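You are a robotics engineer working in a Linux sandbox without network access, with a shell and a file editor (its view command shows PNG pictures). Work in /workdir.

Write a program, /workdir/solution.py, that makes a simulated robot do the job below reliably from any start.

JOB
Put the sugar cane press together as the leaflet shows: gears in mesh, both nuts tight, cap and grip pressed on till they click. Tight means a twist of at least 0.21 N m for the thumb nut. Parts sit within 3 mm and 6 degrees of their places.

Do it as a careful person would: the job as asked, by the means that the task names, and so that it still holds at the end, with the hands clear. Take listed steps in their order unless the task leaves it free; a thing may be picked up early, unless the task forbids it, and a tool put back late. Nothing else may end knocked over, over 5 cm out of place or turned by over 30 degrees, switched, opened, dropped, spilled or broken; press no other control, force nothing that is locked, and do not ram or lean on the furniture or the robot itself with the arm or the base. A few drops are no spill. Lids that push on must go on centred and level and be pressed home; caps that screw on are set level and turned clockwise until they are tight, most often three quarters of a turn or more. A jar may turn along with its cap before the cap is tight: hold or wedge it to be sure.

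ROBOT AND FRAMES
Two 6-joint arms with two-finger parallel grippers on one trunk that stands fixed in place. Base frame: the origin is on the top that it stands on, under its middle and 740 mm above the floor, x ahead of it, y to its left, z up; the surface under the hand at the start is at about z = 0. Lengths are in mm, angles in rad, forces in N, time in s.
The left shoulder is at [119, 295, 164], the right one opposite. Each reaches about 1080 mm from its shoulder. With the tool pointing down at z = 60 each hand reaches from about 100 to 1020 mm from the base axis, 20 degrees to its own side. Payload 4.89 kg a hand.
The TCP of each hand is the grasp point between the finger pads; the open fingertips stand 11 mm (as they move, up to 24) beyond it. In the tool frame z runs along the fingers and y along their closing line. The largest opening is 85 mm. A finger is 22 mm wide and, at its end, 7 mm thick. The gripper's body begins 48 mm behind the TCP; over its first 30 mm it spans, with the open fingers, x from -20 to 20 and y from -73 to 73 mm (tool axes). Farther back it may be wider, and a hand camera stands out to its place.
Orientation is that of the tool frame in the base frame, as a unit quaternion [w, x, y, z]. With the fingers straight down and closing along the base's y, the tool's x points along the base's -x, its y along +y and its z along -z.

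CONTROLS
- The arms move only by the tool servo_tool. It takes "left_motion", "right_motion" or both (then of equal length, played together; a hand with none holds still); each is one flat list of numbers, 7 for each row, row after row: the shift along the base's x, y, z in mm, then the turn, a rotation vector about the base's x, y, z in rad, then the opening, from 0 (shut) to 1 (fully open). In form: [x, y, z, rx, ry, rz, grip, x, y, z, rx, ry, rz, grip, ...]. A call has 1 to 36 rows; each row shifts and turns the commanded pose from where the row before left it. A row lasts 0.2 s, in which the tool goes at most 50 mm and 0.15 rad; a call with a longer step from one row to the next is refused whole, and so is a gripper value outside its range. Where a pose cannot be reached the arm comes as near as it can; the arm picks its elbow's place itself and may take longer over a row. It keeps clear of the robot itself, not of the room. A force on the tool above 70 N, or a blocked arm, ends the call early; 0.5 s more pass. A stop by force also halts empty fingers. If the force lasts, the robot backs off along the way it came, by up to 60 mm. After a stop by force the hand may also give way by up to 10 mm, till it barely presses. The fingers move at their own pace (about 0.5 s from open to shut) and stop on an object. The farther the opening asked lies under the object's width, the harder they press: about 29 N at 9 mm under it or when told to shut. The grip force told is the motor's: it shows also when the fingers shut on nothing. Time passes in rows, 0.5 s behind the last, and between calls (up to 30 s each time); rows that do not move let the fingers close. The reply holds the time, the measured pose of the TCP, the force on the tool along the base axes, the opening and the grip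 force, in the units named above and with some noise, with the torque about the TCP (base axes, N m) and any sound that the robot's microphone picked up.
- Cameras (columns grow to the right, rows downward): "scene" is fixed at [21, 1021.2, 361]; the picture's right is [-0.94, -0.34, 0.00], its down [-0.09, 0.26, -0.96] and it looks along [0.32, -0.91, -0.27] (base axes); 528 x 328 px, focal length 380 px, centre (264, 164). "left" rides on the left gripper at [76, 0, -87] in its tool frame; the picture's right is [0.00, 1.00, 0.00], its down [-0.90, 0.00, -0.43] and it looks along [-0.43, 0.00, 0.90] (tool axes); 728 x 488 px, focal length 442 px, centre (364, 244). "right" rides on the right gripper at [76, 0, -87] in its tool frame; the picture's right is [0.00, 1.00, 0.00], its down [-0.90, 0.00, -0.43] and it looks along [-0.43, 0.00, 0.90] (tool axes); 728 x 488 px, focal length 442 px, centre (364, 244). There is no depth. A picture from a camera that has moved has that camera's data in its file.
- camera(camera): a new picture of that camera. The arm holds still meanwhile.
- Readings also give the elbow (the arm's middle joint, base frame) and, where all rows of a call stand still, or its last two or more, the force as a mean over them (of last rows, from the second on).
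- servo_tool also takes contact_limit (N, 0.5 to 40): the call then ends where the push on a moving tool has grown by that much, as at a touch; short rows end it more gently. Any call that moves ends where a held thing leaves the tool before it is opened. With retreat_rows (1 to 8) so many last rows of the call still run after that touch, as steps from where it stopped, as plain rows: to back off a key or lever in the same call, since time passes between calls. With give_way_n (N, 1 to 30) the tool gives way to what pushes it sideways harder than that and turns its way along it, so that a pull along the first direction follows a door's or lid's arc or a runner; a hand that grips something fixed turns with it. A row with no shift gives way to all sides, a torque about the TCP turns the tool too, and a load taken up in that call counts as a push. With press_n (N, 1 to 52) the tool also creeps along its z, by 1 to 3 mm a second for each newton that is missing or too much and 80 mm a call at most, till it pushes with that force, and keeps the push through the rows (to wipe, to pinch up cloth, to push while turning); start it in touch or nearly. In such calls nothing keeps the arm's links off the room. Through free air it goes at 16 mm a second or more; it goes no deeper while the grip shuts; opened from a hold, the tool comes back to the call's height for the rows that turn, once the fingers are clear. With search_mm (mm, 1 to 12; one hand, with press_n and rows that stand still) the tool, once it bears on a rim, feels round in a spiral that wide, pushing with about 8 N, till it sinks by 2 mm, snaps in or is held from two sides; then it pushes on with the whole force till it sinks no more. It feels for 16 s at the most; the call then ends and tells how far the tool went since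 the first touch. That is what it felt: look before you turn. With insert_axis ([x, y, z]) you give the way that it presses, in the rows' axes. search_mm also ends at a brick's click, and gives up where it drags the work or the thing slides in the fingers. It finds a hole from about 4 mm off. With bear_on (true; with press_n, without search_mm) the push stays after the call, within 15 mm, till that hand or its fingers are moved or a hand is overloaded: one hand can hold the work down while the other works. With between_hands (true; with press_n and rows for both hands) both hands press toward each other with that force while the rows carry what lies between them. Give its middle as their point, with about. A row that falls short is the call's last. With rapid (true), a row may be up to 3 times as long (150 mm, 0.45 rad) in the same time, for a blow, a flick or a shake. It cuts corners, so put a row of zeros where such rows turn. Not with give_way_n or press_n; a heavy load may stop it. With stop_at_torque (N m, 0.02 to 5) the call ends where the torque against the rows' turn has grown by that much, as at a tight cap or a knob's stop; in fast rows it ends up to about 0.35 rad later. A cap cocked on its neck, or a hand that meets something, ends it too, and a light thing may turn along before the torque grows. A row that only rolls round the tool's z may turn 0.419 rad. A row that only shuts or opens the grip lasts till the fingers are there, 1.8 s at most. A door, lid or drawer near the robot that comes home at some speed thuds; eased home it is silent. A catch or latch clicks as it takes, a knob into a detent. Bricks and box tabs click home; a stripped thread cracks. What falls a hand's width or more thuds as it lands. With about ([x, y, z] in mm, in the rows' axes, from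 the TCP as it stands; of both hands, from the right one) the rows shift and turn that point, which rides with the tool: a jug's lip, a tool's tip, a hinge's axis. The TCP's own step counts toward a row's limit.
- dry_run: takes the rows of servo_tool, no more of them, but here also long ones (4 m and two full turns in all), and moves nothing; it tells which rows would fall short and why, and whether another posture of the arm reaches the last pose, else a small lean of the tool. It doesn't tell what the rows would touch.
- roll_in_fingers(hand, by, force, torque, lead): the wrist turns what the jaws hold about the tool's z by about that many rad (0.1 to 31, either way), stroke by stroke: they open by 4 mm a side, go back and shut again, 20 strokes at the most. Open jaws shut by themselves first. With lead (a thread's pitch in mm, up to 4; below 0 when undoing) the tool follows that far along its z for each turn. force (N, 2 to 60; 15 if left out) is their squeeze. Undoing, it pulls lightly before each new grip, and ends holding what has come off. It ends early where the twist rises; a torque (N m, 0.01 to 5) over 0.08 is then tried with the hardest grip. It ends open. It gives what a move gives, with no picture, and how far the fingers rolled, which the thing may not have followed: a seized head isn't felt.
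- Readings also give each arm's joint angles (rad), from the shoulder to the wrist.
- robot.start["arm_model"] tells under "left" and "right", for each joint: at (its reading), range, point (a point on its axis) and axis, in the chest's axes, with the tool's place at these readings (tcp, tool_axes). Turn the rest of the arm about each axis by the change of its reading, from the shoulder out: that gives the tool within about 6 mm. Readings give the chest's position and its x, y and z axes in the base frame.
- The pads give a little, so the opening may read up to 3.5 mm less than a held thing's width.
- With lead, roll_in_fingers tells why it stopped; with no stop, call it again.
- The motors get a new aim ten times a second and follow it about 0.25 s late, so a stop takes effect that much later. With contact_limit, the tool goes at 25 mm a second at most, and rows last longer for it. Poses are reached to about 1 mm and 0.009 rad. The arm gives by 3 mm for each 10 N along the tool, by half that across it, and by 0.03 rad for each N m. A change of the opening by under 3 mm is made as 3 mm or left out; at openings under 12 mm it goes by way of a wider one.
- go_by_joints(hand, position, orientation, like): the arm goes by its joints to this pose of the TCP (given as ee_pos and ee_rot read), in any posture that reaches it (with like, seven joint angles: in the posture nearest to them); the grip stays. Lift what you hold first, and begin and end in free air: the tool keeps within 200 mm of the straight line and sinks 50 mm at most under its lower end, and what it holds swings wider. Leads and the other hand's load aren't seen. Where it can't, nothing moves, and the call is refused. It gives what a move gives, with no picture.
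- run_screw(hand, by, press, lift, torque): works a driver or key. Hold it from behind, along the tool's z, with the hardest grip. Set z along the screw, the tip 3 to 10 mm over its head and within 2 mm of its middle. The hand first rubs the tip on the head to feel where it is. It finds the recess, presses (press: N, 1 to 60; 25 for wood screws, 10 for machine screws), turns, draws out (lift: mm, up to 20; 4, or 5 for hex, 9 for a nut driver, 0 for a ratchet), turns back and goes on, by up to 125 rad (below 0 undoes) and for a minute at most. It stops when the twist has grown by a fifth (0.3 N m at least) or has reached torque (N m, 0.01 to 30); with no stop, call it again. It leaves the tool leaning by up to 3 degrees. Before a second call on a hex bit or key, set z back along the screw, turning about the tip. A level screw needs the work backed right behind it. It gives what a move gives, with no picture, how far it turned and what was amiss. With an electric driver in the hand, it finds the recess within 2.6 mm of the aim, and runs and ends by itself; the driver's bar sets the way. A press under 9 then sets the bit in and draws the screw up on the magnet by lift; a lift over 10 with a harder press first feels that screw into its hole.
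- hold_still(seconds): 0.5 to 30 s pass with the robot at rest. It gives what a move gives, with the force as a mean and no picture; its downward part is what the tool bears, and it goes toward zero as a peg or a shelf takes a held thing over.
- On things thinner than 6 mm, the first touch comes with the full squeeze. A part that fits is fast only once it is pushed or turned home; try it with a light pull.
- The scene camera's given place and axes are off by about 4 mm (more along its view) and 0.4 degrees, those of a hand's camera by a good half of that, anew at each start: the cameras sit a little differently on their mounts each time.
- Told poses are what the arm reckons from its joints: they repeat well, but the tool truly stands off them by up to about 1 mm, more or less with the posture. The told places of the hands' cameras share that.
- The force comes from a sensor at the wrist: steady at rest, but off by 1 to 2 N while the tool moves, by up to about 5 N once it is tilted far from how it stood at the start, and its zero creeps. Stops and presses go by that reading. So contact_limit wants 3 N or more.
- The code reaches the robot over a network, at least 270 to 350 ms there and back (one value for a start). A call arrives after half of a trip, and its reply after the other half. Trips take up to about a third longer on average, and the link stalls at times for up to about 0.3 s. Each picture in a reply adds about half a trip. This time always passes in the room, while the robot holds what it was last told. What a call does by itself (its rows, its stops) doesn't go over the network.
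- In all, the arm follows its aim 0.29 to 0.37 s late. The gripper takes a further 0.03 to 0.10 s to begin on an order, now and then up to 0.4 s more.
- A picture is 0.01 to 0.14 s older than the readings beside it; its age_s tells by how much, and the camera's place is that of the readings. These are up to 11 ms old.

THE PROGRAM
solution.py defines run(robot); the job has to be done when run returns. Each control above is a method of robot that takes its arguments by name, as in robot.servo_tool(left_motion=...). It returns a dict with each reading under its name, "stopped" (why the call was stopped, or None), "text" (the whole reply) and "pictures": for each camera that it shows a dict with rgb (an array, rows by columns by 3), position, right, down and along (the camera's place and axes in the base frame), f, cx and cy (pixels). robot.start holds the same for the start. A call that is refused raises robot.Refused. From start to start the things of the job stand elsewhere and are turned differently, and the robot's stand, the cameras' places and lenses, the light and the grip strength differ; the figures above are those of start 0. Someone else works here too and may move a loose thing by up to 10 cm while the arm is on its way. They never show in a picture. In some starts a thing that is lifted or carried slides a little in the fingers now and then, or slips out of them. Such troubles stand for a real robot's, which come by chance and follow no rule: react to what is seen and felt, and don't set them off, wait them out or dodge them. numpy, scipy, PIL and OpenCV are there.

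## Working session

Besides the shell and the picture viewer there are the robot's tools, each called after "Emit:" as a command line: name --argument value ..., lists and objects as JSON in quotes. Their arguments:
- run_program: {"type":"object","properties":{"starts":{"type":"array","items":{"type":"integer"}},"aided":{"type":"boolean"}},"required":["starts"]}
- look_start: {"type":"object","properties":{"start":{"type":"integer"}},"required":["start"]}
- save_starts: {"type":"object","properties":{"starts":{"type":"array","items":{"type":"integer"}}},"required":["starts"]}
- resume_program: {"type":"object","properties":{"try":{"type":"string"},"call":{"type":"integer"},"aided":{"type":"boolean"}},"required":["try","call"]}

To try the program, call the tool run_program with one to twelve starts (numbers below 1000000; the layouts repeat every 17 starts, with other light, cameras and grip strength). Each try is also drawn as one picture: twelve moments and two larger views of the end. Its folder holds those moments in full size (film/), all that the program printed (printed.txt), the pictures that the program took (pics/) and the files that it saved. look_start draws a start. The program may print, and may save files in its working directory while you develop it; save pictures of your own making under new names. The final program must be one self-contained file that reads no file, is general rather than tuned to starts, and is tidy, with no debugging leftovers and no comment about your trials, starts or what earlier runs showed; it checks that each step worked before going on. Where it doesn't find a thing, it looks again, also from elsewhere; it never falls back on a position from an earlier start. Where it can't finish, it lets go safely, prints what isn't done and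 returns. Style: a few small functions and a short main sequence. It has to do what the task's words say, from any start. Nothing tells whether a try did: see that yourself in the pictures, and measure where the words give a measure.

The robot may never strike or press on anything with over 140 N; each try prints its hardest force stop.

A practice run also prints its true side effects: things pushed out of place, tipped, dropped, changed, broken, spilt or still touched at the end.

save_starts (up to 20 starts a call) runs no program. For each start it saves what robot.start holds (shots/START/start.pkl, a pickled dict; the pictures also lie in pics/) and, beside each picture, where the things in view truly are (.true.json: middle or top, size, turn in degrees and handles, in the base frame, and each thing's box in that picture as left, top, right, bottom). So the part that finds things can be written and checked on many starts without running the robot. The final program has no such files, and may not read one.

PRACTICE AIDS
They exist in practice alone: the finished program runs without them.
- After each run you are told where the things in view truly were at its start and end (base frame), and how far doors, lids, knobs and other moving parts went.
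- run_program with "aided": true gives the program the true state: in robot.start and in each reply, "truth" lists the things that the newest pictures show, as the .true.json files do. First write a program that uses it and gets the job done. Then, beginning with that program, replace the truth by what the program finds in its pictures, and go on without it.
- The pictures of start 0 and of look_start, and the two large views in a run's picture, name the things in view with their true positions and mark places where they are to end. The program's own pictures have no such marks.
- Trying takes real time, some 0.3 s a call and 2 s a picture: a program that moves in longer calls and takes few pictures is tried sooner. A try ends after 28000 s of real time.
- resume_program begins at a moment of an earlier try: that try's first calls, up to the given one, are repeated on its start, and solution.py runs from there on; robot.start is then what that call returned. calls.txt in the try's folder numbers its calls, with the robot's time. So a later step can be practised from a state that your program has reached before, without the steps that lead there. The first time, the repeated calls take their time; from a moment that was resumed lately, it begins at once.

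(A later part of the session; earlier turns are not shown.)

```bash
cd /workdir; cat src/c_vision.py src/d_arms.py
```

```text
# ---------------------------------------------------------------- seeing

FINGERTIPS = np.array([0.0, 33.0, 112.0])       # as a hand's camera sees them


def ramp(value, zero, one):
    return np.clip((value - zero) / (one - zero), 0, 1)


class View:
    """One picture of a hand's camera."""

    def __init__(self, picture, hand):
        self.hand, self.opening = hand, round(hand.opening)
        self.focal, self.centre = picture["f"], np.array([picture["cx"], picture["cy"]]) - 0.5
        axes = np.column_stack([picture[axis] for axis in ("right", "down", "along")])
        self.told = pose(picture["position"], Rotation.from_matrix(axes).as_matrix())
        self.image = cv2.GaussianBlur(picture["rgb"].astype(np.float32), (0, 0), 0.8)
        self.size = np.array(self.image.shape[1::-1])

    @property
    def camera(self):
        return self.told @ self.hand.correction

    @property
    def tool(self):
        return self.told @ inverse(self.hand.mount)

    def project(self, points, camera=None):
        seen = apply(inverse(self.camera if camera is None else camera), points)
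        return self.centre + self.focal * seen[..., :2] / np.maximum(seen[..., 2:], 1)

    def shows(self, pixels, margin=4):
        return ((pixels > margin) & (pixels < self.size - margin)).all(-1)

    @cached_property
    def colours(self):
        """How surely each pixel has each of the parts' colours, judged against the blue of the table."""
        red, green, blue = np.moveaxis(np.log(self.image + 8), 2, 0)
        table = blue - red > np.percentile(blue - red, 75)
        a, b, light = (v - np.median(v[table]) for v in (red - green, blue - green, green))
        grey = np.maximum(ramp(a - b, 0.14, 0.26), ramp(light, 0.35, 0.5)) * ramp(a - b, 0.85, 0.55)
        maps = {"red": ramp(a + b, 0.25, 0.55), "wood": ramp(a - b, 0.6, 0.9) * ramp(abs(a + b + 0.03), 0.4, 0.2),
                "brass": ramp(b, -0.15, -0.35) * ramp(a + b, 0.0, -0.15), "grey": grey,
                "black": grey * ramp(light, 0.1, -0.25), "paper": grey * ramp(light, -0.3, 0.0)}
        return {name: np.uint8(255 * sure) for name, sure in maps.items()}

    @cached_property
    def open_ground(self):
        """Where the fingers don't cover the picture."""
        mask = np.full(self.image.shape[:2], 255, np.uint8)
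        for b in hand_boxes(self.opening)[:6]:
            cv2.fillConvexPoly(mask, cv2.convexHull(np.int32(self.project(apply(self.tool, corners_of(*b))))), 0)
        return cv2.erode(mask, np.ones((25, 25), np.uint8))

    @cached_property
    def edge_maps(self):
        """How clearly an edge runs through each pixel, for eight directions of its normal."""
        smooth = cv2.GaussianBlur(np.log(self.image + 30), (0, 0), 0.7)
        du, dv = (cv2.Sobel(smooth, cv2.CV_32F, *d, scale=1 / 8) for d in ((1, 0), (0, 1)))
        slopes = [np.linalg.norm(np.float32(c) * du + np.float32(s) * dv, axis=2)
                  for c, s in polar(1, np.arange(8) * PI / 8)]
        excess = [np.maximum(slopes[k] - slopes[k - 4] - 0.004, 0) for k in range(8)]
        return np.array([np.uint8(255 * e / (e + 0.035)) for e in excess])

    def cells(self, pixels):
        return tuple(np.moveaxis(np.clip(np.rint(pixels).astype(int), 0, self.size - 1), -1, 0)[::-1])

    def brightness(self, points):
        return np.log(self.image[self.cells(self.project(points))].mean())

    def support(self, pixels, normals):
        direction = np.rint(np.arctan2(normals[:, 1], normals[:, 0]) * 8 / PI).astype(int) % 8
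        return self.edge_maps[(direction, *self.cells(pixels))] / 255

    def nearest_edges(self, pixels, normals, reach):
        """The edge found along each normal within reach, and a weight for it."""
        offsets = np.arange(-reach - 1, reach + 1.1, 0.5)
        line = np.float32(pixels[:, None] + offsets[:, None] * normals[:, None])
        profile = cv2.remap(self.image, line[..., 0], line[..., 1], cv2.INTER_CUBIC, borderMode=cv2.BORDER_REPLICATE)
        slope = np.linalg.norm(profile[:, 2:] - profile[:, :-2], axis=2) / (profile.mean((1, 2))[:, None] + 30)
        before, here, after = slope[:, :-2], slope[:, 1:-1], slope[:, 2:]
        peaks = ((here >= after) & (here > before)) * here * np.exp(-0.5 * (offsets[2:-2] / reach) ** 2)
        best = np.arange(len(pixels)), peaks.argmax(1)
        fine = 0.25 * (before - after)[best] / np.minimum((before - 2 * here + after)[best], -1e-6)
        found = offsets[2:-2][best[1]] + np.clip(fine, -0.5, 0.5)
        return pixels + found[:, None] * normals, ramp(peaks[best], 0.015, 0.12)

    def edges_of(self, thing, others=()):
        """The edge points of a thing that this view should show, in its frame, and their normals in the picture."""
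        eye = self.camera[:3, 3]
        local, along = thing.shape.edges_from(apply(inverse(thing.pose), eye))
        points = apply(thing.pose, local)
        seen = self.shows(self.project(points))
        fingers = [] if thing.kind == "pads" else [(finger_shape(self.opening), self.tool)]
        for shape, T in fingers + [(t.shape, t.pose) for t in others]:
            seen[seen] = ~shape.hides(apply(inverse(T), points[seen]), apply(inverse(T), eye))
        run = self.project(apply(thing.pose, local + 0.1 * along)) - self.project(points)
        return local[seen], unit(run[seen] + 1e-9)[:, ::-1] * (1, -1)


def neighbours(thing, others):
    return [t for t in others if t is not thing
            and np.linalg.norm(t.middle - thing.middle) < 90 + np.linalg.norm(t.shape.middle - t.shape.low)]


def evidence(thing, views, others=()):
    """For every edge point of the thing in these views, how clearly the edge is there."""
    sights = [(view, *view.edges_of(thing, others)) for view in views]
    return np.concatenate([[0]] + [view.support(view.project(apply(thing.pose, p)), n) for view, p, n in sights])


def sweep(thing, views, frame, shift, turn, others=()):
    """The pose with the clearest edges among shifts in the frame's xy plane and turns about its z."""
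    step = 1.5 * min(np.linalg.norm(v.camera[:3, 3] - thing.middle) / v.focal for v in views)
    line = np.linspace(-shift, shift, 2 * int(shift / step) + 1) * (shift >= step)
    shifts = np.array(np.meshgrid(line, line)).reshape(2, -1).T @ frame[:3, :2].T
    arm = np.linalg.norm(apply(inverse(frame), thing.skin)[:, :2], axis=1).max()
    count = min(int(turn * arm / step / 1.5), 8)
    best = -np.inf, thing.pose
    for angle in np.linspace(-turn, turn, 2 * count + 1) * (count > 0):
        turned = Thing(thing.kind, frame @ at(yaw=angle) @ inverse(frame) @ thing.pose)
        total, number = np.zeros(len(shifts)), 1
        for view in views:
            points, normals = view.edges_of(turned, others)
            some = slice(None, None, 1 + len(points) // 300)
            pixels = view.project(apply(turned.pose, points[some]) + shifts[:, None])
            total, number = total + view.support(pixels, normals[some]).sum(1), number + len(points[some])
        best = max(best, (total.max() / number, pose(shifts[total.argmax()]) @ turned.pose), key=lambda b: b[0])
    return best[1]


def align(thing, views, frame, doubt, others=(), reaches=(3, 2, 1.5)):
    """Pull a thing's edges onto those of the pictures.

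    doubt tells how far it may shift along and turn about the frame's axes; six more numbers free the camera too.
    Returns the thing's pose and the camera's change.
    """
    doubt = np.r_[doubt, np.zeros(12 - len(doubt))]
    free, back = doubt > 0, inverse(frame) @ thing.pose

    def poses(scaled):
        change = np.zeros(12)
        change[free] = scaled * doubt[free]
        return frame @ pose(change[:3], change[3:6]) @ back, pose(FINGERTIPS + change[6:9], change[9:]) @ pose(-FINGERTIPS)

    def misfit(scaled):
        T, camera = poses(scaled)
        return np.concatenate([0.5 * scaled] + [w * ((v.project(apply(T, p), v.camera @ camera) - found) * n).sum(1)
                                                for v, p, n, found, w in matches])

    scaled = np.zeros(free.sum())
    for reach in reaches:
        T, camera = poses(scaled)
        sights = [(view, *view.edges_of(Thing(thing.kind, T), others)) for view in views]
        matches = [(v, p, n, *v.nearest_edges(v.project(apply(T, p), v.camera @ camera), n, reach))
                   for v, p, n in sights if len(p)]
        scaled = least_squares(misfit, scaled, loss="soft_l1", f_scale=reach / 6, max_nfev=12).x
    return poses(scaled)


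def locate(thing, views, others=(), shift=0.0, turn=0.0, rise=0.0):
    """Fit a thing that rests on something level. Returns it at its better pose, and how clearly it is there."""
    others = neighbours(thing, others)
    turn = turn if thing.shape.period or thing.lying else 0.0
    found = Thing(thing.kind, sweep(thing, views, pose(thing.middle), shift, turn, others))
    found.pose = align(found, views, pose(found.middle), (3, 3, rise, 0, 0, 0.1 * (turn > 0)), others)[0]
    return found, evidence(found, views, others).mean()


def camera_offset(views):
    """How a camera sits off its told place, by where the open fingers are in its pictures."""
    view = copy.copy(views[0])
    view.image = np.median([v.image for v in views], axis=0)
    view.__dict__.pop("edge_maps", None)
    frame, pads = view.camera @ pose(FINGERTIPS), view.tool @ pose(turn=np.column_stack([Z, X, Y]))
    guesses = [Thing("pads", sweep(Thing("pads", pose(depth * frame[:3, 2]) @ pads), [view], frame, 8, 0))
               for depth in range(-10, 11, 2)]
    seen = align(max(guesses, key=lambda guess: evidence(guess, [view]).mean()), [view], frame, (3, 3, 3, 0, 0, 0.01))[0]
    return inverse(view.told) @ pads @ inverse(seen) @ view.camera


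def best_views(views, point, count=4):
    """The views that show a point from nearest."""
    def shown(view):
        pixel = view.project(point)
        return view.shows(pixel, 30) and view.open_ground[view.cells(pixel)]

    return sorted(filter(shown, views), key=lambda v: np.linalg.norm(v.camera[:3, 3] - point))[:count]


CELL, CORNER, CELLS = 2.0, np.array([-80.0, -760.0]), (470, 780)


def overhead(views, colour, height):
    """A map of the table, in rows along x and columns along y, of where the views agree on a colour at this height."""
    total, weights = 0.0, 1e-6
    for view in views:
        lens = np.array([[view.focal, 0, view.centre[0]], [0, view.focal, view.centre[1]], [0, 0, 1]])
        cells = np.array([[0, CELL, CORNER[0]], [CELL, 0, CORNER[1]], [0, 0, height], [0, 0, 1]])
        sure, seen = (cv2.warpPerspective(image, lens @ inverse(view.camera)[:3] @ cells, CELLS[::-1],
                                          flags=cv2.INTER_LINEAR | cv2.WARP_INVERSE_MAP)
                      for image in (view.colours[colour], view.open_ground))
        x, y, z = (*(c + CELL * k for c, k in zip(CORNER, np.ogrid[:CELLS[0], :CELLS[1]])), height)
        ex, ey, ez = view.camera[:3, 3]
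        weight = np.float32((1 + ((x - ex) ** 2 + (y - ey) ** 2) / (z - ez) ** 2) ** -2) * seen
        total, weights = total + weight * sure, weights + weight
    return total / weights / 255


def footprint(kind, rest):
    """The height of a resting part's widest cut, and that cut less its surroundings as a filter."""
    shape = SHAPES[kind]
    skin = apply(rest, shape.skin)
    half = int(np.linalg.norm(skin[:, :2], axis=1).max() / CELL * 1.1) + 6
    grid = (np.indices((2 * half + 1,) * 2).reshape(2, -1).T - half) * CELL
    heights = np.arange(skin[:, 2].max() - 0.7, skin[:, 2].min(), -1.0)
    cuts = np.array([shape.holds(apply(inverse(rest), np.c_[grid, np.full(len(grid), z)])) for z in heights])
    widest = np.argmax(cuts.sum(1) >= 0.93 * cuts.sum(1).max())
    cut = np.float32(cuts[widest].reshape(2 * half + 1, -1))
    ring = cv2.dilate(cut, cv2.getStructuringElement(cv2.MORPH_ELLIPSE, (7 + half // 12 * 2,) * 2)) - cut
    return heights[widest], cut / cut.sum() - ring / ring.sum()


def blobs(kind, rest, views, count):
    """Likely places of a part at rest like this, each with how well its colour fills them."""
    height, mask = footprint(kind, rest)
    chart = overhead(views, SHAPES[kind].colour, height)
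    period = SHAPES[kind].period if abs(rest[2, 2]) > 0.9 else 2 * PI
    yaws = np.arange(0, PI, 12 / len(mask)) if period >= PI else np.zeros(1)
    for half in (0, PI) if period > PI else (0,):
        scores, turns = np.zeros_like(chart), np.zeros_like(chart)
        for yaw in half + yaws:
            spin = cv2.getRotationMatrix2D((len(mask) // 2,) * 2, np.degrees(yaw), 1)
            score = cv2.filter2D(chart, -1, cv2.warpAffine(mask, spin, mask.shape))
            turns[score > scores], scores = yaw, np.maximum(score, scores)
        peaks = np.argwhere((scores > 0.25) & (scores == cv2.dilate(scores, np.ones((15, 15)))))
        for peak in sorted(map(tuple, peaks), key=lambda p: -scores[p])[:count]:
            yield Thing(kind, at(*(CORNER + CELL * np.array(peak)), 0, turns[peak]) @ rest), scores[peak]


def overlaps(thing, others):
    """Whether a thing would stand inside one of the others."""
    for other in neighbours(thing, others):
        for a, b in ((thing, other), (other, thing)):
            inside = apply(inverse(b.pose), np.vstack([a.skin, a.middle]))
            if ((inside > b.shape.low + 1) & (inside < b.shape.high - 1)).all(1).mean() > 0.25 and b.kind != "rack":
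                return True
    return False


def find(kind, rests, views, known, count=1):
    """The count clearest parts of a kind that are none of the known things."""
    candidates = [blob for rest in rests for blob in blobs(kind, rest, views, count + 8) if not overlaps(blob[0], known)]
    rated, found = [], []
    for thing, filled in sorted(candidates, key=lambda blob: -blob[1])[:2 * count + 5]:
        near = best_views(views, thing.middle)
        if near:
            turn = PI / 12 if kind == "gear" else 0.1 if thing.lying or thing.shape.period > 2 else 0.0
            thing, clear = locate(thing, near, known, shift=5, turn=turn)
            rated.append((filled * clear, thing))
    for rating, thing in sorted(rated, key=lambda r: -r[0]):
        if rating > 0.15 and len(found) < count and not overlaps(thing, found):
            found.append(thing)
    return found


def find_leaflet(views):
    """The leaflet, by the bright lower edge of its page."""
    paper = cv2.blur(overhead(views, "paper", 0), (int(420 / CELL), 5))
    row, column = np.unravel_index(np.argmax((paper[6:] - paper[:-6])[:420]), (420, CELLS[1]))
    return Thing("leaflet", at(*(CORNER + CELL * np.array([row + 3, column]))))


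def find_rollers(rests, views, known, count, with_drive):
    """The rollers; the drive roller is the one whose shaft is clearly longer."""
    def longer(roller):
        near, others = best_views(views, roller.middle, 5), neighbours(roller, known)
        drive, side = (evidence(Thing(kind, roller.pose), near, others) - 0.3 for kind in ("drive roller", "side roller"))
        return drive.sum() - side.sum()

    rollers = find("side roller", rests, views, known, count)
    if rollers and with_drive and (len(rollers) == count or max(map(longer, rollers)) > 0):
        max(rollers, key=longer).kind = "drive roller"
    return rollers


def darker_end_first(grip, views):
    """A lying grip's pose, turned so that it begins at the darker end, which has the hole."""
    top = grip.shape.high[0] * Z
    halves = [apply(grip.pose, np.outer(31 + side * np.arange(4, 17, 2), Z)) + top for side in (-1, 1)]
    first, second = (sum(view.brightness(half) for view in best_views(views, grip.middle)) for half in halves)
    return grip.pose if first < second else pose(grip.middle, PI * Z) @ pose(-grip.middle) @ grip.pose


# ---------------------------------------------------------------- the arms

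DOWN = pose(turn=PI * Y)
STROKE = 85.0
WRIST, SIDESTEP, KNUCKLE, UPPER_ARM, FOREARM = 242.0, 134.0, 100.0, 425.0, 392.0


class Hand:
    """One arm with its gripper, its camera and the part that it holds (posed in the tool frame)."""

    def __init__(self, robot, name):
        self.robot, self.name, self.side = robot, name, 1 if name == "left" else -1
        self.shoulder = np.add(robot.start["chest position"], robot.start["arm_model"][name]["point"][0])
        self.reading, self.heard, self.grip = robot.start, "", 1.0
        self.load, self.origin = None, None
        self.correction, self.mounts, self.base = np.eye(4), [], None

    def read(self, what):
        return np.array(self.reading[f"{self.name}_{what}"])

    @property
    def tool(self):
        return pose(self.read("ee_pos"), Rotation.from_quat(np.roll(self.read("ee_rot"), -1)).as_matrix())

    @property
    def opening(self):
        return float(self.read("opening"))

    @property
    def mount(self):
        mean = np.mean(self.mounts, axis=0)
        return pose(mean[:3, 3], Rotation.from_matrix(mean[:3, :3]).as_matrix())

    @property
    def held(self):
        return Thing(self.load.kind, self.tool @ self.load.pose)

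    def look(self):
        view = View(self.robot.camera(camera=self.name)["pictures"][self.name], self)
        self.mounts.append(inverse(self.tool) @ view.told)
        return view

    def roll_axes(self, wrist, z):
        """The normal of the arm's plane, and the tool's x and y when the last joint is at zero."""
        x, y, _ = wrist - self.shoulder
        bearing = np.arctan2(y, x) + self.side * np.arcsin(min(1.0, SIDESTEP / np.hypot(x, y)))
        normal = np.array([-np.sin(bearing), np.cos(bearing), 0])
        outward = unit(np.cross(z, normal))
        return normal, -outward, np.cross(outward, z)

    def posture(self, tool):
        """The wrist's radius and bearing from the shoulder, the tool's height, its lean and its roll."""
        z = tool[:3, 2]
        wrist = tool[:3, 3] - WRIST * z
        _, x0, y0 = self.roll_axes(wrist, z)
        x, y, _ = wrist - self.shoulder
        return np.array([np.hypot(x, y), np.arctan2(y, x), tool[2, 3], *z[:2], np.arctan2(tool[:3, 0] @ y0, tool[:3, 0] @ x0)])

    def tool_at(self, posture):
        radius, bearing, height, zx, zy, roll = posture
        z = np.array([zx, zy, -np.sqrt(1 - zx ** 2 - zy ** 2)])
        wrist = np.r_[self.shoulder[:2] + polar(radius, bearing)[0], height - WRIST * z[2]]
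        return pose(wrist + WRIST * z, np.column_stack([*self.roll_axes(wrist, z)[1:], z])) @ at(yaw=roll)

    def links(self, tool):
        """The arm as rods (end, end, radius), or None where the tool is out of its easy reach."""
        z = tool[:3, 2]
        wrist = tool[:3, 3] - WRIST * z
        radius, *_, roll = self.posture(tool)
        normal, x0, _ = self.roll_axes(wrist, z)
        inward, knuckle = -self.side * normal, wrist + KNUCKLE * x0
        span = knuckle - SIDESTEP * inward - self.shoulder
        length = np.linalg.norm(span)
        if radius < 275 or abs(roll) > 2.9 or abs(z @ normal) > 0.8 or not 165 < length < 790:
            return None
        lift = np.arccos((UPPER_ARM ** 2 + length ** 2 - FOREARM ** 2) / (2 * UPPER_ARM * length))
        elbow = self.shoulder + Rotation.from_rotvec(-lift * normal).apply(span * UPPER_ARM / length)
        housing = self.shoulder + SIDESTEP * inward
        return [(self.shoulder, housing + 10 * inward, 62), (housing, elbow + SIDESTEP * inward, 55),
                (elbow, self.shoulder + span, 45), (self.shoulder + span, knuckle, 50), (knuckle, wrist, 50),
                (wrist, tool[:3, 3] - 135 * z, 42)]

    def path(self, *stops, pace=45.0):
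        """Poses through the stops that swing round the shoulder, in steps that the arm takes in a row."""
        poses = [stops[0]]
        for start, end in zip(stops, stops[1:]):
            a, b = self.posture(start), self.posture(end)
            for count in itertools.count(1 + int(gap(start, end) / pace)):
                leg = [self.tool_at(p) for p in np.linspace(a, b, count + 1)]
                if all(gap(A, B) < 45 and np.linalg.norm(turn_between(A, B)) < 0.14 for A, B in zip(leg, leg[1:])):
                    break
            poses += leg[1:]
        return poses

    def motion(self, poses):
        rows = [(*(B[:3, 3] - A[:3, 3]), *turn_between(A, B), self.grip) for A, B in zip(poses, poses[1:])]
        return {f"{self.name}_motion": np.ravel(rows).tolist()}

    def reaches(self, poses):
        some = poses[:-1:1 + len(poses) // 30] + poses[-1:]
        return "every row is in reach" in self.robot.dry_run(**self.motion(some))["text"]

    def follow(self, poses, **options):
        """Move through the poses, the first being the present one. Returns why the move was stopped, if it was."""
        poses = poses + poses[-1:]
        for k in range(0, len(poses) - 1, 36):
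            self.reading = self.robot.servo_tool(**self.motion(poses[k:k + 37]), **options)
            self.heard += self.reading["text"]
            if self.load and (self.opening < 5 or "left the tool" in self.reading["text"]):
                kind, self.load = self.load.kind, None
                raise Trouble(f"the {kind} has slipped out of the fingers")
            if self.reading["stopped"]:
                return self.reading["stopped"]

    def move(self, tool, pace=45.0, **options):
        return self.follow(self.path(self.tool, tool, pace=pace), **options)

    def rise(self, by, **options):
        return self.move(at(z=by) @ self.tool, **options)

    def settle(self, tool, tips=((0, 0, 0),)):
        """Come as near to a pose as the arm can, judged by how far off sideways these points of the tool frame are."""
        for attempt in range(6):
            if np.abs(apply(tool, tips) - apply(self.tool, tips))[:, :2].max() < 0.25 + 0.05 * attempt and gap(tool, self.tool) < 1:
                return
            self.move(tool, contact_limit=8)

    def open_to(self, width):
        self.grip = float(np.clip(width / STROKE, 0, 1))
        self.follow([self.tool] * 2)
```

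```bash
cd /workdir; cat src/e_bench.py src/f_handling.py
```

```text
# ---------------------------------------------------------------- the bench

# Where the left hand looks at the table from, as x, y, z and pitch; mirrored for the right hand.
LOOKOUTS = ((450, 330, 395, 0.3), (300, 290, 395, 0.3), (290, 300, 230, 0.9), (260, 70, 230, 0.9),
            (300, 60, 395, 0.3), (450, 60, 395, 0.3), (605, 100, 395, 0.3), (605, 380, 395, 0.3))
STOCK = {"plate": 1, "holder": 1, "rack": 1, "pan": 1, "crank": 1, "side roller": 3, "gear": 3, "spacer": 2,
         "washer": 2, "grip": 1, "bushing": 3, "cap": 1, "nut": 2}
# How the parts may lie about, as tilt and height of the support.
STANDING, LYING, UPSIDE_DOWN = (0, 0), (PI / 2, 0), (PI, 0)
RESTS = {"side roller": [STANDING, LYING], "spacer": [(0, 8), STANDING, LYING], "washer": [(0, 17), STANDING],
         "grip": [STANDING, LYING, UPSIDE_DOWN], "bushing": [STANDING, (1.16, 0), UPSIDE_DOWN],
         "cap": [STANDING, LYING, UPSIDE_DOWN], "nut": [STANDING, LYING]}


def room(hand, tool, opening, obstacles, load=None):
    """How far the fingers, the rest of the hand with its load, and the arm stay from the obstacles and the table."""
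    links = hand.links(tool)
    if links is None:
        return np.zeros(3)
    boxes = hand_boxes(round(opening))
    if load:
        boxes = np.vstack([boxes, np.ravel([load.skin.min(0), load.skin.max(0)], order="F")])
    low, high = boxes[:, ::2], boxes[:, 1::2]
    local = apply(inverse(tool), obstacles)
    local = local[((local > low.min(0) - 30) & (local < high.max(0) + 30)).all(1), None]
    gaps = np.linalg.norm(local - np.clip(local, low, high), axis=2).min(0, initial=30)
    heights = tool[2, 3] + np.minimum(low * tool[2, :3], high * tool[2, :3]).sum(1)
    tall = obstacles[(obstacles[:, 2] > 40) & (np.hypot(*(obstacles - hand.shoulder).T[:2]) > 90)]
    arm = [np.linalg.norm(tall - a - np.outer(np.clip((tall - a) @ (b - a) / ((b - a) @ (b - a)), 0, 1), b - a),
                          axis=1).min(initial=200) - radius for a, b, radius in links]
    return np.array([gaps[[0, 1, 3, 4]].min(), np.delete(np.minimum(gaps, heights), [0, 1, 3, 4]).min(), min(arm)])


class Bench:
    """The two hands and what is known to stand on the table."""

    def __init__(self, robot):
        self.robot, self.hands = robot, [Hand(robot, "left"), Hand(robot, "right")]
        self.fixed = [Thing("post", at(*place[:2])) for place in [np.zeros(2)] + [hand.shoulder for hand in self.hands]]
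        self.built, self.loose = [], []

    @property
    def things(self):
        return self.fixed + self.built + self.loose

    def obstacles(self, but=None):
        return np.vstack([thing.skin for thing in self.things if thing is not but])

    def route(self, hand, start, end):
        """The lowest way up, across and down that leaves good room."""
        obstacles, ways, wanted = self.obstacles(), [], 22 if gap(start, end) > 5 else 10
        for height in np.unique(np.maximum((0, 120, 170, 220, 270, 330, 400), max(start[2, 3], end[2, 3]))):
            above = [at(z=height - T[2, 3]) @ T for T in (start, end)]
            least = min(room(hand, T, hand.opening, obstacles, hand.load).min() for T in hand.path(*above))
            ways.append((min(least, wanted), -height, above))
            if least >= wanted:
                break
        return hand.path(start, *max(ways, key=lambda way: way[:2])[2], end)

    def travel(self, hand, tool):
        stopped = hand.follow(self.route(hand, hand.tool, tool))
        if stopped or gap(hand.tool, tool) > 6:
            raise Trouble(f"the {hand.name} hand did not get where it was sent ({stopped or 'out of reach'})")

    def park(self, hand):
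        rest = at(520, 430 * hand.side, 430) @ DOWN
        if gap(hand.tool, rest) > 10:
            self.travel(hand, rest)

    def use(self, hand):
        """Clear the way for a hand."""
        for other in self.hands:
            if other is not hand:
                self.park(other)

    def look_from(self, hand, tool):
        self.travel(hand, tool)
        return hand.look()

    def inspect(self, hand, tool):
        """Two pictures of what lies before the fingers: one with the tool rolled aside, one from this pose."""
        obstacles = self.obstacles()
        rolled = (tool @ at(yaw=roll) for roll in np.sign(hand.posture(tool)[5]) * np.array([-1.5, 1.5, -1, 1, -0.5, 0.5]))
        aside = next((T for T in rolled if room(hand, T, hand.opening, obstacles).min() > 10
                      and hand.reaches(self.route(hand, hand.tool, T))), at(z=30) @ tool)
        return [self.look_from(hand, aside), self.look_from(hand, tool)]

    def survey(self, shift=0.0):
        """Pictures of the whole table from both hands."""
        views = []
        for hand in self.hands:
            self.use(hand)
            hand.open_to(STROKE)
            for x, y, z, pitch in LOOKOUTS:
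                views.append(self.look_from(hand, pose((x, (y + shift) * hand.side, z), pitch * Y) @ DOWN))
        return views

    def take_stock(self, views):
        """Find everything that isn't built in yet."""
        self.loose = []
        built = [thing.kind for thing in self.built]
        for kind, count in STOCK.items():
            rests = [resting(kind, *rest) for rest in RESTS.get(kind, [STANDING])]
            count -= sum(kind.split()[-1] in name for name in built)
            if count and kind == "side roller":
                self.loose += find_rollers(rests, views, self.things, count, "drive roller" not in built)
            elif count:
                self.loose += find(kind, rests, views, self.things, count)
        for thing in self.loose:
            if thing.kind == "grip" and thing.lying:
                thing.pose = darker_end_first(thing, views)

    def calibrate(self, hand, views):
        """Learn how a hand's camera points, and where this arm finds the base, by looking at it from three sides."""
        self.use(hand)
        far = best_views([view for view in views if view.hand is hand], self.built[0].middle, 2)
        base = locate(self.built[0], far, shift=6, turn=0.03)[0]
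        close = [self.look_from(hand, base.pose @ at(z=z, yaw=yaw) @ DOWN)
                 for z, yaw in ((230, 0), (230, PI), (230, PI / 2), (160, PI / 2))]
        hand.base, pointing = align(base, close + far, base.pose, (3, 3, 1, 0, 0, 0.02, 0, 0, 0, 0.01, 0.01, 0.002),
                                    reaches=(6, 4, 3, 2, 1.5))
        hand.correction, self.built[0].pose = hand.correction @ pointing, hand.base
        if evidence(self.built[0], close).mean() < 0.45:
            raise Trouble("the base was not seen clearly")
        return close

    def get_bearings(self):
        for hand in self.hands:
            hand.rise(430 - hand.tool[2, 3])
        for hand in sorted(self.hands, key=lambda hand: -hand.side * hand.tool[1, 3]):
            self.park(hand)
        views = self.survey()
        for hand in self.hands:
            hand.correction = camera_offset([view for view in views if view.hand is hand])
        self.fixed.append(find_leaflet(views))
        plate = find("plate", [np.eye(4)], views, self.fixed)
        self.built = find("base", [np.eye(4)], views, self.fixed + plate)
        if not self.built:
            raise Trouble("the base was not found")
        if self.built[0].pose[1, 0] > 0:
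            self.built[0].pose = self.built[0].pose @ at(yaw=PI)
        for hand in self.hands[::-1]:
            views += self.calibrate(hand, views)
        self.take_stock(views)


# ---------------------------------------------------------------- handling

PAD = 8.0       # from the fingertips back to the point on which a part is held
SLACK = 14.0    # how much wider than a part the fingers open
ROUND = np.arange(24) * PI / 12
ACROSS = np.array([0, PI])


@dataclass
class Hold:
    """How a standing part is held: its width, the height of the fingertips, turns about its z, places along its x."""
    width: float
    tips: float
    turns: np.ndarray
    places: tuple = (0,)


HOLDS = {"pan": Hold(58.4, 2.5, ACROSS, (-29, 29)), "side roller": Hold(14, 87, ROUND), "drive roller": Hold(14, 87, ROUND),
         "spacer": Hold(20, 62, ROUND), "plate": Hold(50, 2.5, ACROSS), "bushing": Hold(29, 4, ROUND),
         "washer": Hold(24, -6, ROUND), "nut": Hold(27.6, 3, ROUND), "gear": Hold(53.3, 3, ROUND[1::2]),
         "crank": Hold(29, 2.5, ACROSS, (14,)), "grip": Hold(25, 35, ROUND), "cap": Hold(20.6, 3, ROUND)}


@dataclass
class Move:
    """A hand, the part that it takes, the tool's pose in that part's frame, its width there, and where it is to go."""
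    hand: Hand
    part: Thing
    grasp: np.ndarray
    width: float
    goal: np.ndarray


def lowest_tip(tool, width):
    return min(apply(tool, corners_of(*b))[:, 2].min() for b in hand_boxes(round(width))[[0, 3]])


def hold_for_fallen(part):
    if part.kind == "bushing":
        return Hold(29, 12 - PAD, ACROSS) if part.lying else Hold(20.2, -4 - PAD, ROUND)
    height = part.shape.skin[:, 2].mean() if part.lying else min(12, part.shape.middle[2])
    return Hold(2 * part.shape.high[1], height - PAD, ACROSS if part.lying else ROUND)


def grasps(part, leans):
    """Tool poses that hold a part where it is, with its width there."""
    hold = HOLDS[part.kind] if part.upright else hold_for_fallen(part)
    for x, turn, lean in itertools.product(hold.places, hold.turns, leans):
        spot = at(*apply(part.pose, (x, 0, hold.tips + PAD)), yaw_of(part.pose, 1) - PI / 2 + turn)
        tool = spot @ pose(turn=lean * Y) @ DOWN @ at(z=PAD - tip_reach(hold.width))
        yield at(z=max(0.0, 2.5 - lowest_tip(tool, hold.width))) @ tool, hold.width


def plan(bench, parts, goals_for, leans):
    """The roomiest way to take one of the parts to one of its goals that the arm can follow, or None."""
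    options, eases = [], {}

    def ease(hand, tool, width):
        key = (hand.name, part, *np.round(tool[:3].ravel(), 2))
        if key not in eases:
            least = (room(hand, tool, width + SLACK, obstacles) / (1.5, 6, 8)).min() * (tool[2, 2] < -0.45)
            eases[key] = min(least, 5) - 0.1 * abs(hand.posture(tool)[5]) - 3 * (1 + tool[2, 2]) if least > 1 else -np.inf
        return eases[key]

    for part, hand in itertools.product(parts, bench.hands):
        obstacles = bench.obstacles(but=part)
        for tool, width in grasps(part, leans):
            grasp = inverse(part.pose) @ tool
            if hand.side * tool[1, 3] > -170 and ease(hand, tool, width) > -np.inf:
                for goal in goals_for(hand):
                    both = ease(hand, tool, width), ease(hand, at(z=10) @ goal @ grasp, width)
                    options.append((min(both) + 0.3 * sum(both) + hand.side * tool[1, 3] / 2000, Move(hand, part, grasp, width, goal)))
    for score, move in sorted(options, key=lambda option: -option[0])[:25]:
        if score > -np.inf:
            bench.use(move.hand)
            start, end = move.part.pose @ move.grasp, move.goal @ move.grasp
            if move.hand.reaches(bench.route(move.hand, move.hand.tool, start) + bench.route(move.hand, start, end)):
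                return move


def clear_of(thing, tool, width):
    """The tool's pose raised till the fingertips are well above a thing."""
    return at(z=thing.skin[:, 2].max() + 22 - lowest_tip(tool, width)) @ tool


def pick(bench, move):
    """Take a part, having looked at it from near by."""
    hand, part = move.hand, move.part
    hand.open_to(move.width + SLACK)
    views = bench.inspect(hand, clear_of(part, part.pose @ move.grasp, move.width))
    hexagonal = "roller" in part.kind and part.upright
    seen, clear = locate(part, views, bench.things, shift=4, turn=PI / 6 if hexagonal else 0.08, rise=1)
    if clear < 0.33:
        raise Trouble(f"the {part.kind} is not where it was")
    spin = at(yaw=yaw_of(seen.pose) - yaw_of(part.pose) if hexagonal else 0.0)
    if part.kind == "gear":
        spin = max((at(), at(yaw=PI / 6)), key=lambda T: evidence(Thing("gear", seen.pose @ T), views).sum())
        seen.pose = seen.pose @ spin
    part.pose, move.grasp, move.goal = seen.pose, inverse(spin) @ move.grasp, move.goal @ spin
    tool = part.pose @ move.grasp
    if hand.move(clear_of(part, tool, move.width)) or hand.move(tool, contact_limit=8):
        raise Trouble(f"the fingers met something beside the {part.kind}")
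    hand.settle(tool)
    hand.open_to(0)
    if not -4.5 < hand.opening - move.width < 2:
        raise Trouble(f"the fingers missed the {part.kind}")
    bench.loose.remove(part)
    hand.origin = part.pose
    inside = inverse(hand.tool) @ part.pose
    hand.load = Thing(part.kind, at(y=-apply(inside, apply(move.grasp, (0, 0, tip_reach(move.width) - PAD)))[1]) @ inside)


def check_load(bench, hand):
    """See how the part sits in the fingers now: most likely as it did or a little lower, else anyhow between the pads."""
    view, others = hand.look(), neighbours(hand.held, bench.built)
    kind, expected = hand.load.kind, view.tool @ hand.load.pose
    pads = view.tool @ at(z=tip_reach(hand.opening) - PAD) @ pose(turn=PI / 2 * X)

    def clearness(T):
        return evidence(Thing(kind, T), [view], others).mean()

    sunk = max((at(z=-depth) @ expected for depth in np.arange(-2, 10, 0.4)), key=clearness)
    shifted = Thing(kind, sweep(Thing(kind, sunk), [view], pads, 5, 0.25, others))
    shifted = align(shifted, [view], pads, (2, 2, 0, 0, 0, 0.05), others)[0]
    print(f"   still {clearness(expected):.2f} sunk {clearness(sunk):.2f} by {expected[2, 3] - sunk[2, 3]:.1f} shifted {clearness(shifted):.2f}", apply(inverse(view.tool), Thing(kind, shifted).middle) - hand.load.middle, np.degrees(turn_between(hand.load.pose, inverse(view.tool) @ shifted)))
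    seen = shifted if clearness(shifted) > clearness(sunk) + 0.1 else sunk
    if clearness(seen) < 0.3:
        raise Trouble(f"the {kind} has slipped")
    hand.load = Thing(kind, inverse(view.tool) @ seen)


def carry(bench, hand, goal):
    """Bring the held part over its goal, just clear of what stands there."""
    skin, obstacles = Thing(hand.load.kind, goal).skin, bench.obstacles()
    under = cKDTree(skin[:, :2]).query(obstacles[:, :2], distance_upper_bound=8)[0] < 8
    above = at(z=obstacles[under, 2].max(initial=0) + 14 - skin[:, 2].min())
    bench.travel(hand, above @ goal @ inverse(hand.load.pose))


def let_go(hand):
    part = hand.held
    hand.load = None
    hand.open_to(hand.opening + 2 + SLACK)
    hand.move(clear_of(part, hand.tool, hand.opening), contact_limit=10)


def set_down(hand, goal):
    if not hand.move(at(z=4) @ goal @ inverse(hand.load.pose), contact_limit=4):
        hand.rise(-10, pace=1.5, contact_limit=4)
    let_go(hand)


def free_spots(bench, rest):
    """Poses in which a part could rest like this on an empty patch of the table."""
    obstacles = cKDTree(bench.obstacles()[:, :2])
    grid = np.mgrid[230:560:15, -400:400:15].reshape(2, -1).T
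    grid = grid[np.min([np.hypot(*(grid - hand.shoulder[:2]).T) for hand in bench.hands], axis=0) > 320]
    space = np.minimum(obstacles.query(grid)[0], 170)
    spots = [grid[np.argmax(space * region)] for region in (grid[:, 1] > 0, grid[:, 1] < 0, abs(grid[:, 1]) < 150)]
    return [at(*spot, 0, yaw) @ rest for spot in spots for yaw in ROUND[::2]]


def fetch(bench, parts):
    """Stand one of the parts, which lie or are hard to get at, on an open patch of the table."""
    parts = [part for part in parts if part.pose[2, 2] > -0.7] or parts
    goals = free_spots(bench, resting(parts[0].kind, 0 if parts[0].pose[2, 2] > -0.7 else PI / 2))
    move = plan(bench, parts, lambda hand: goals, np.arange(-4, 5) * PI / 12)
    if not move:
        raise Trouble(f"there is no room to take the {parts[0].kind}")
    pick(bench, move)
    carry(bench, move.hand, move.goal)
    check_load(bench, move.hand)
    set_down(move.hand, move.goal)
    bench.loose.append(Thing(move.part.kind, move.goal))
```

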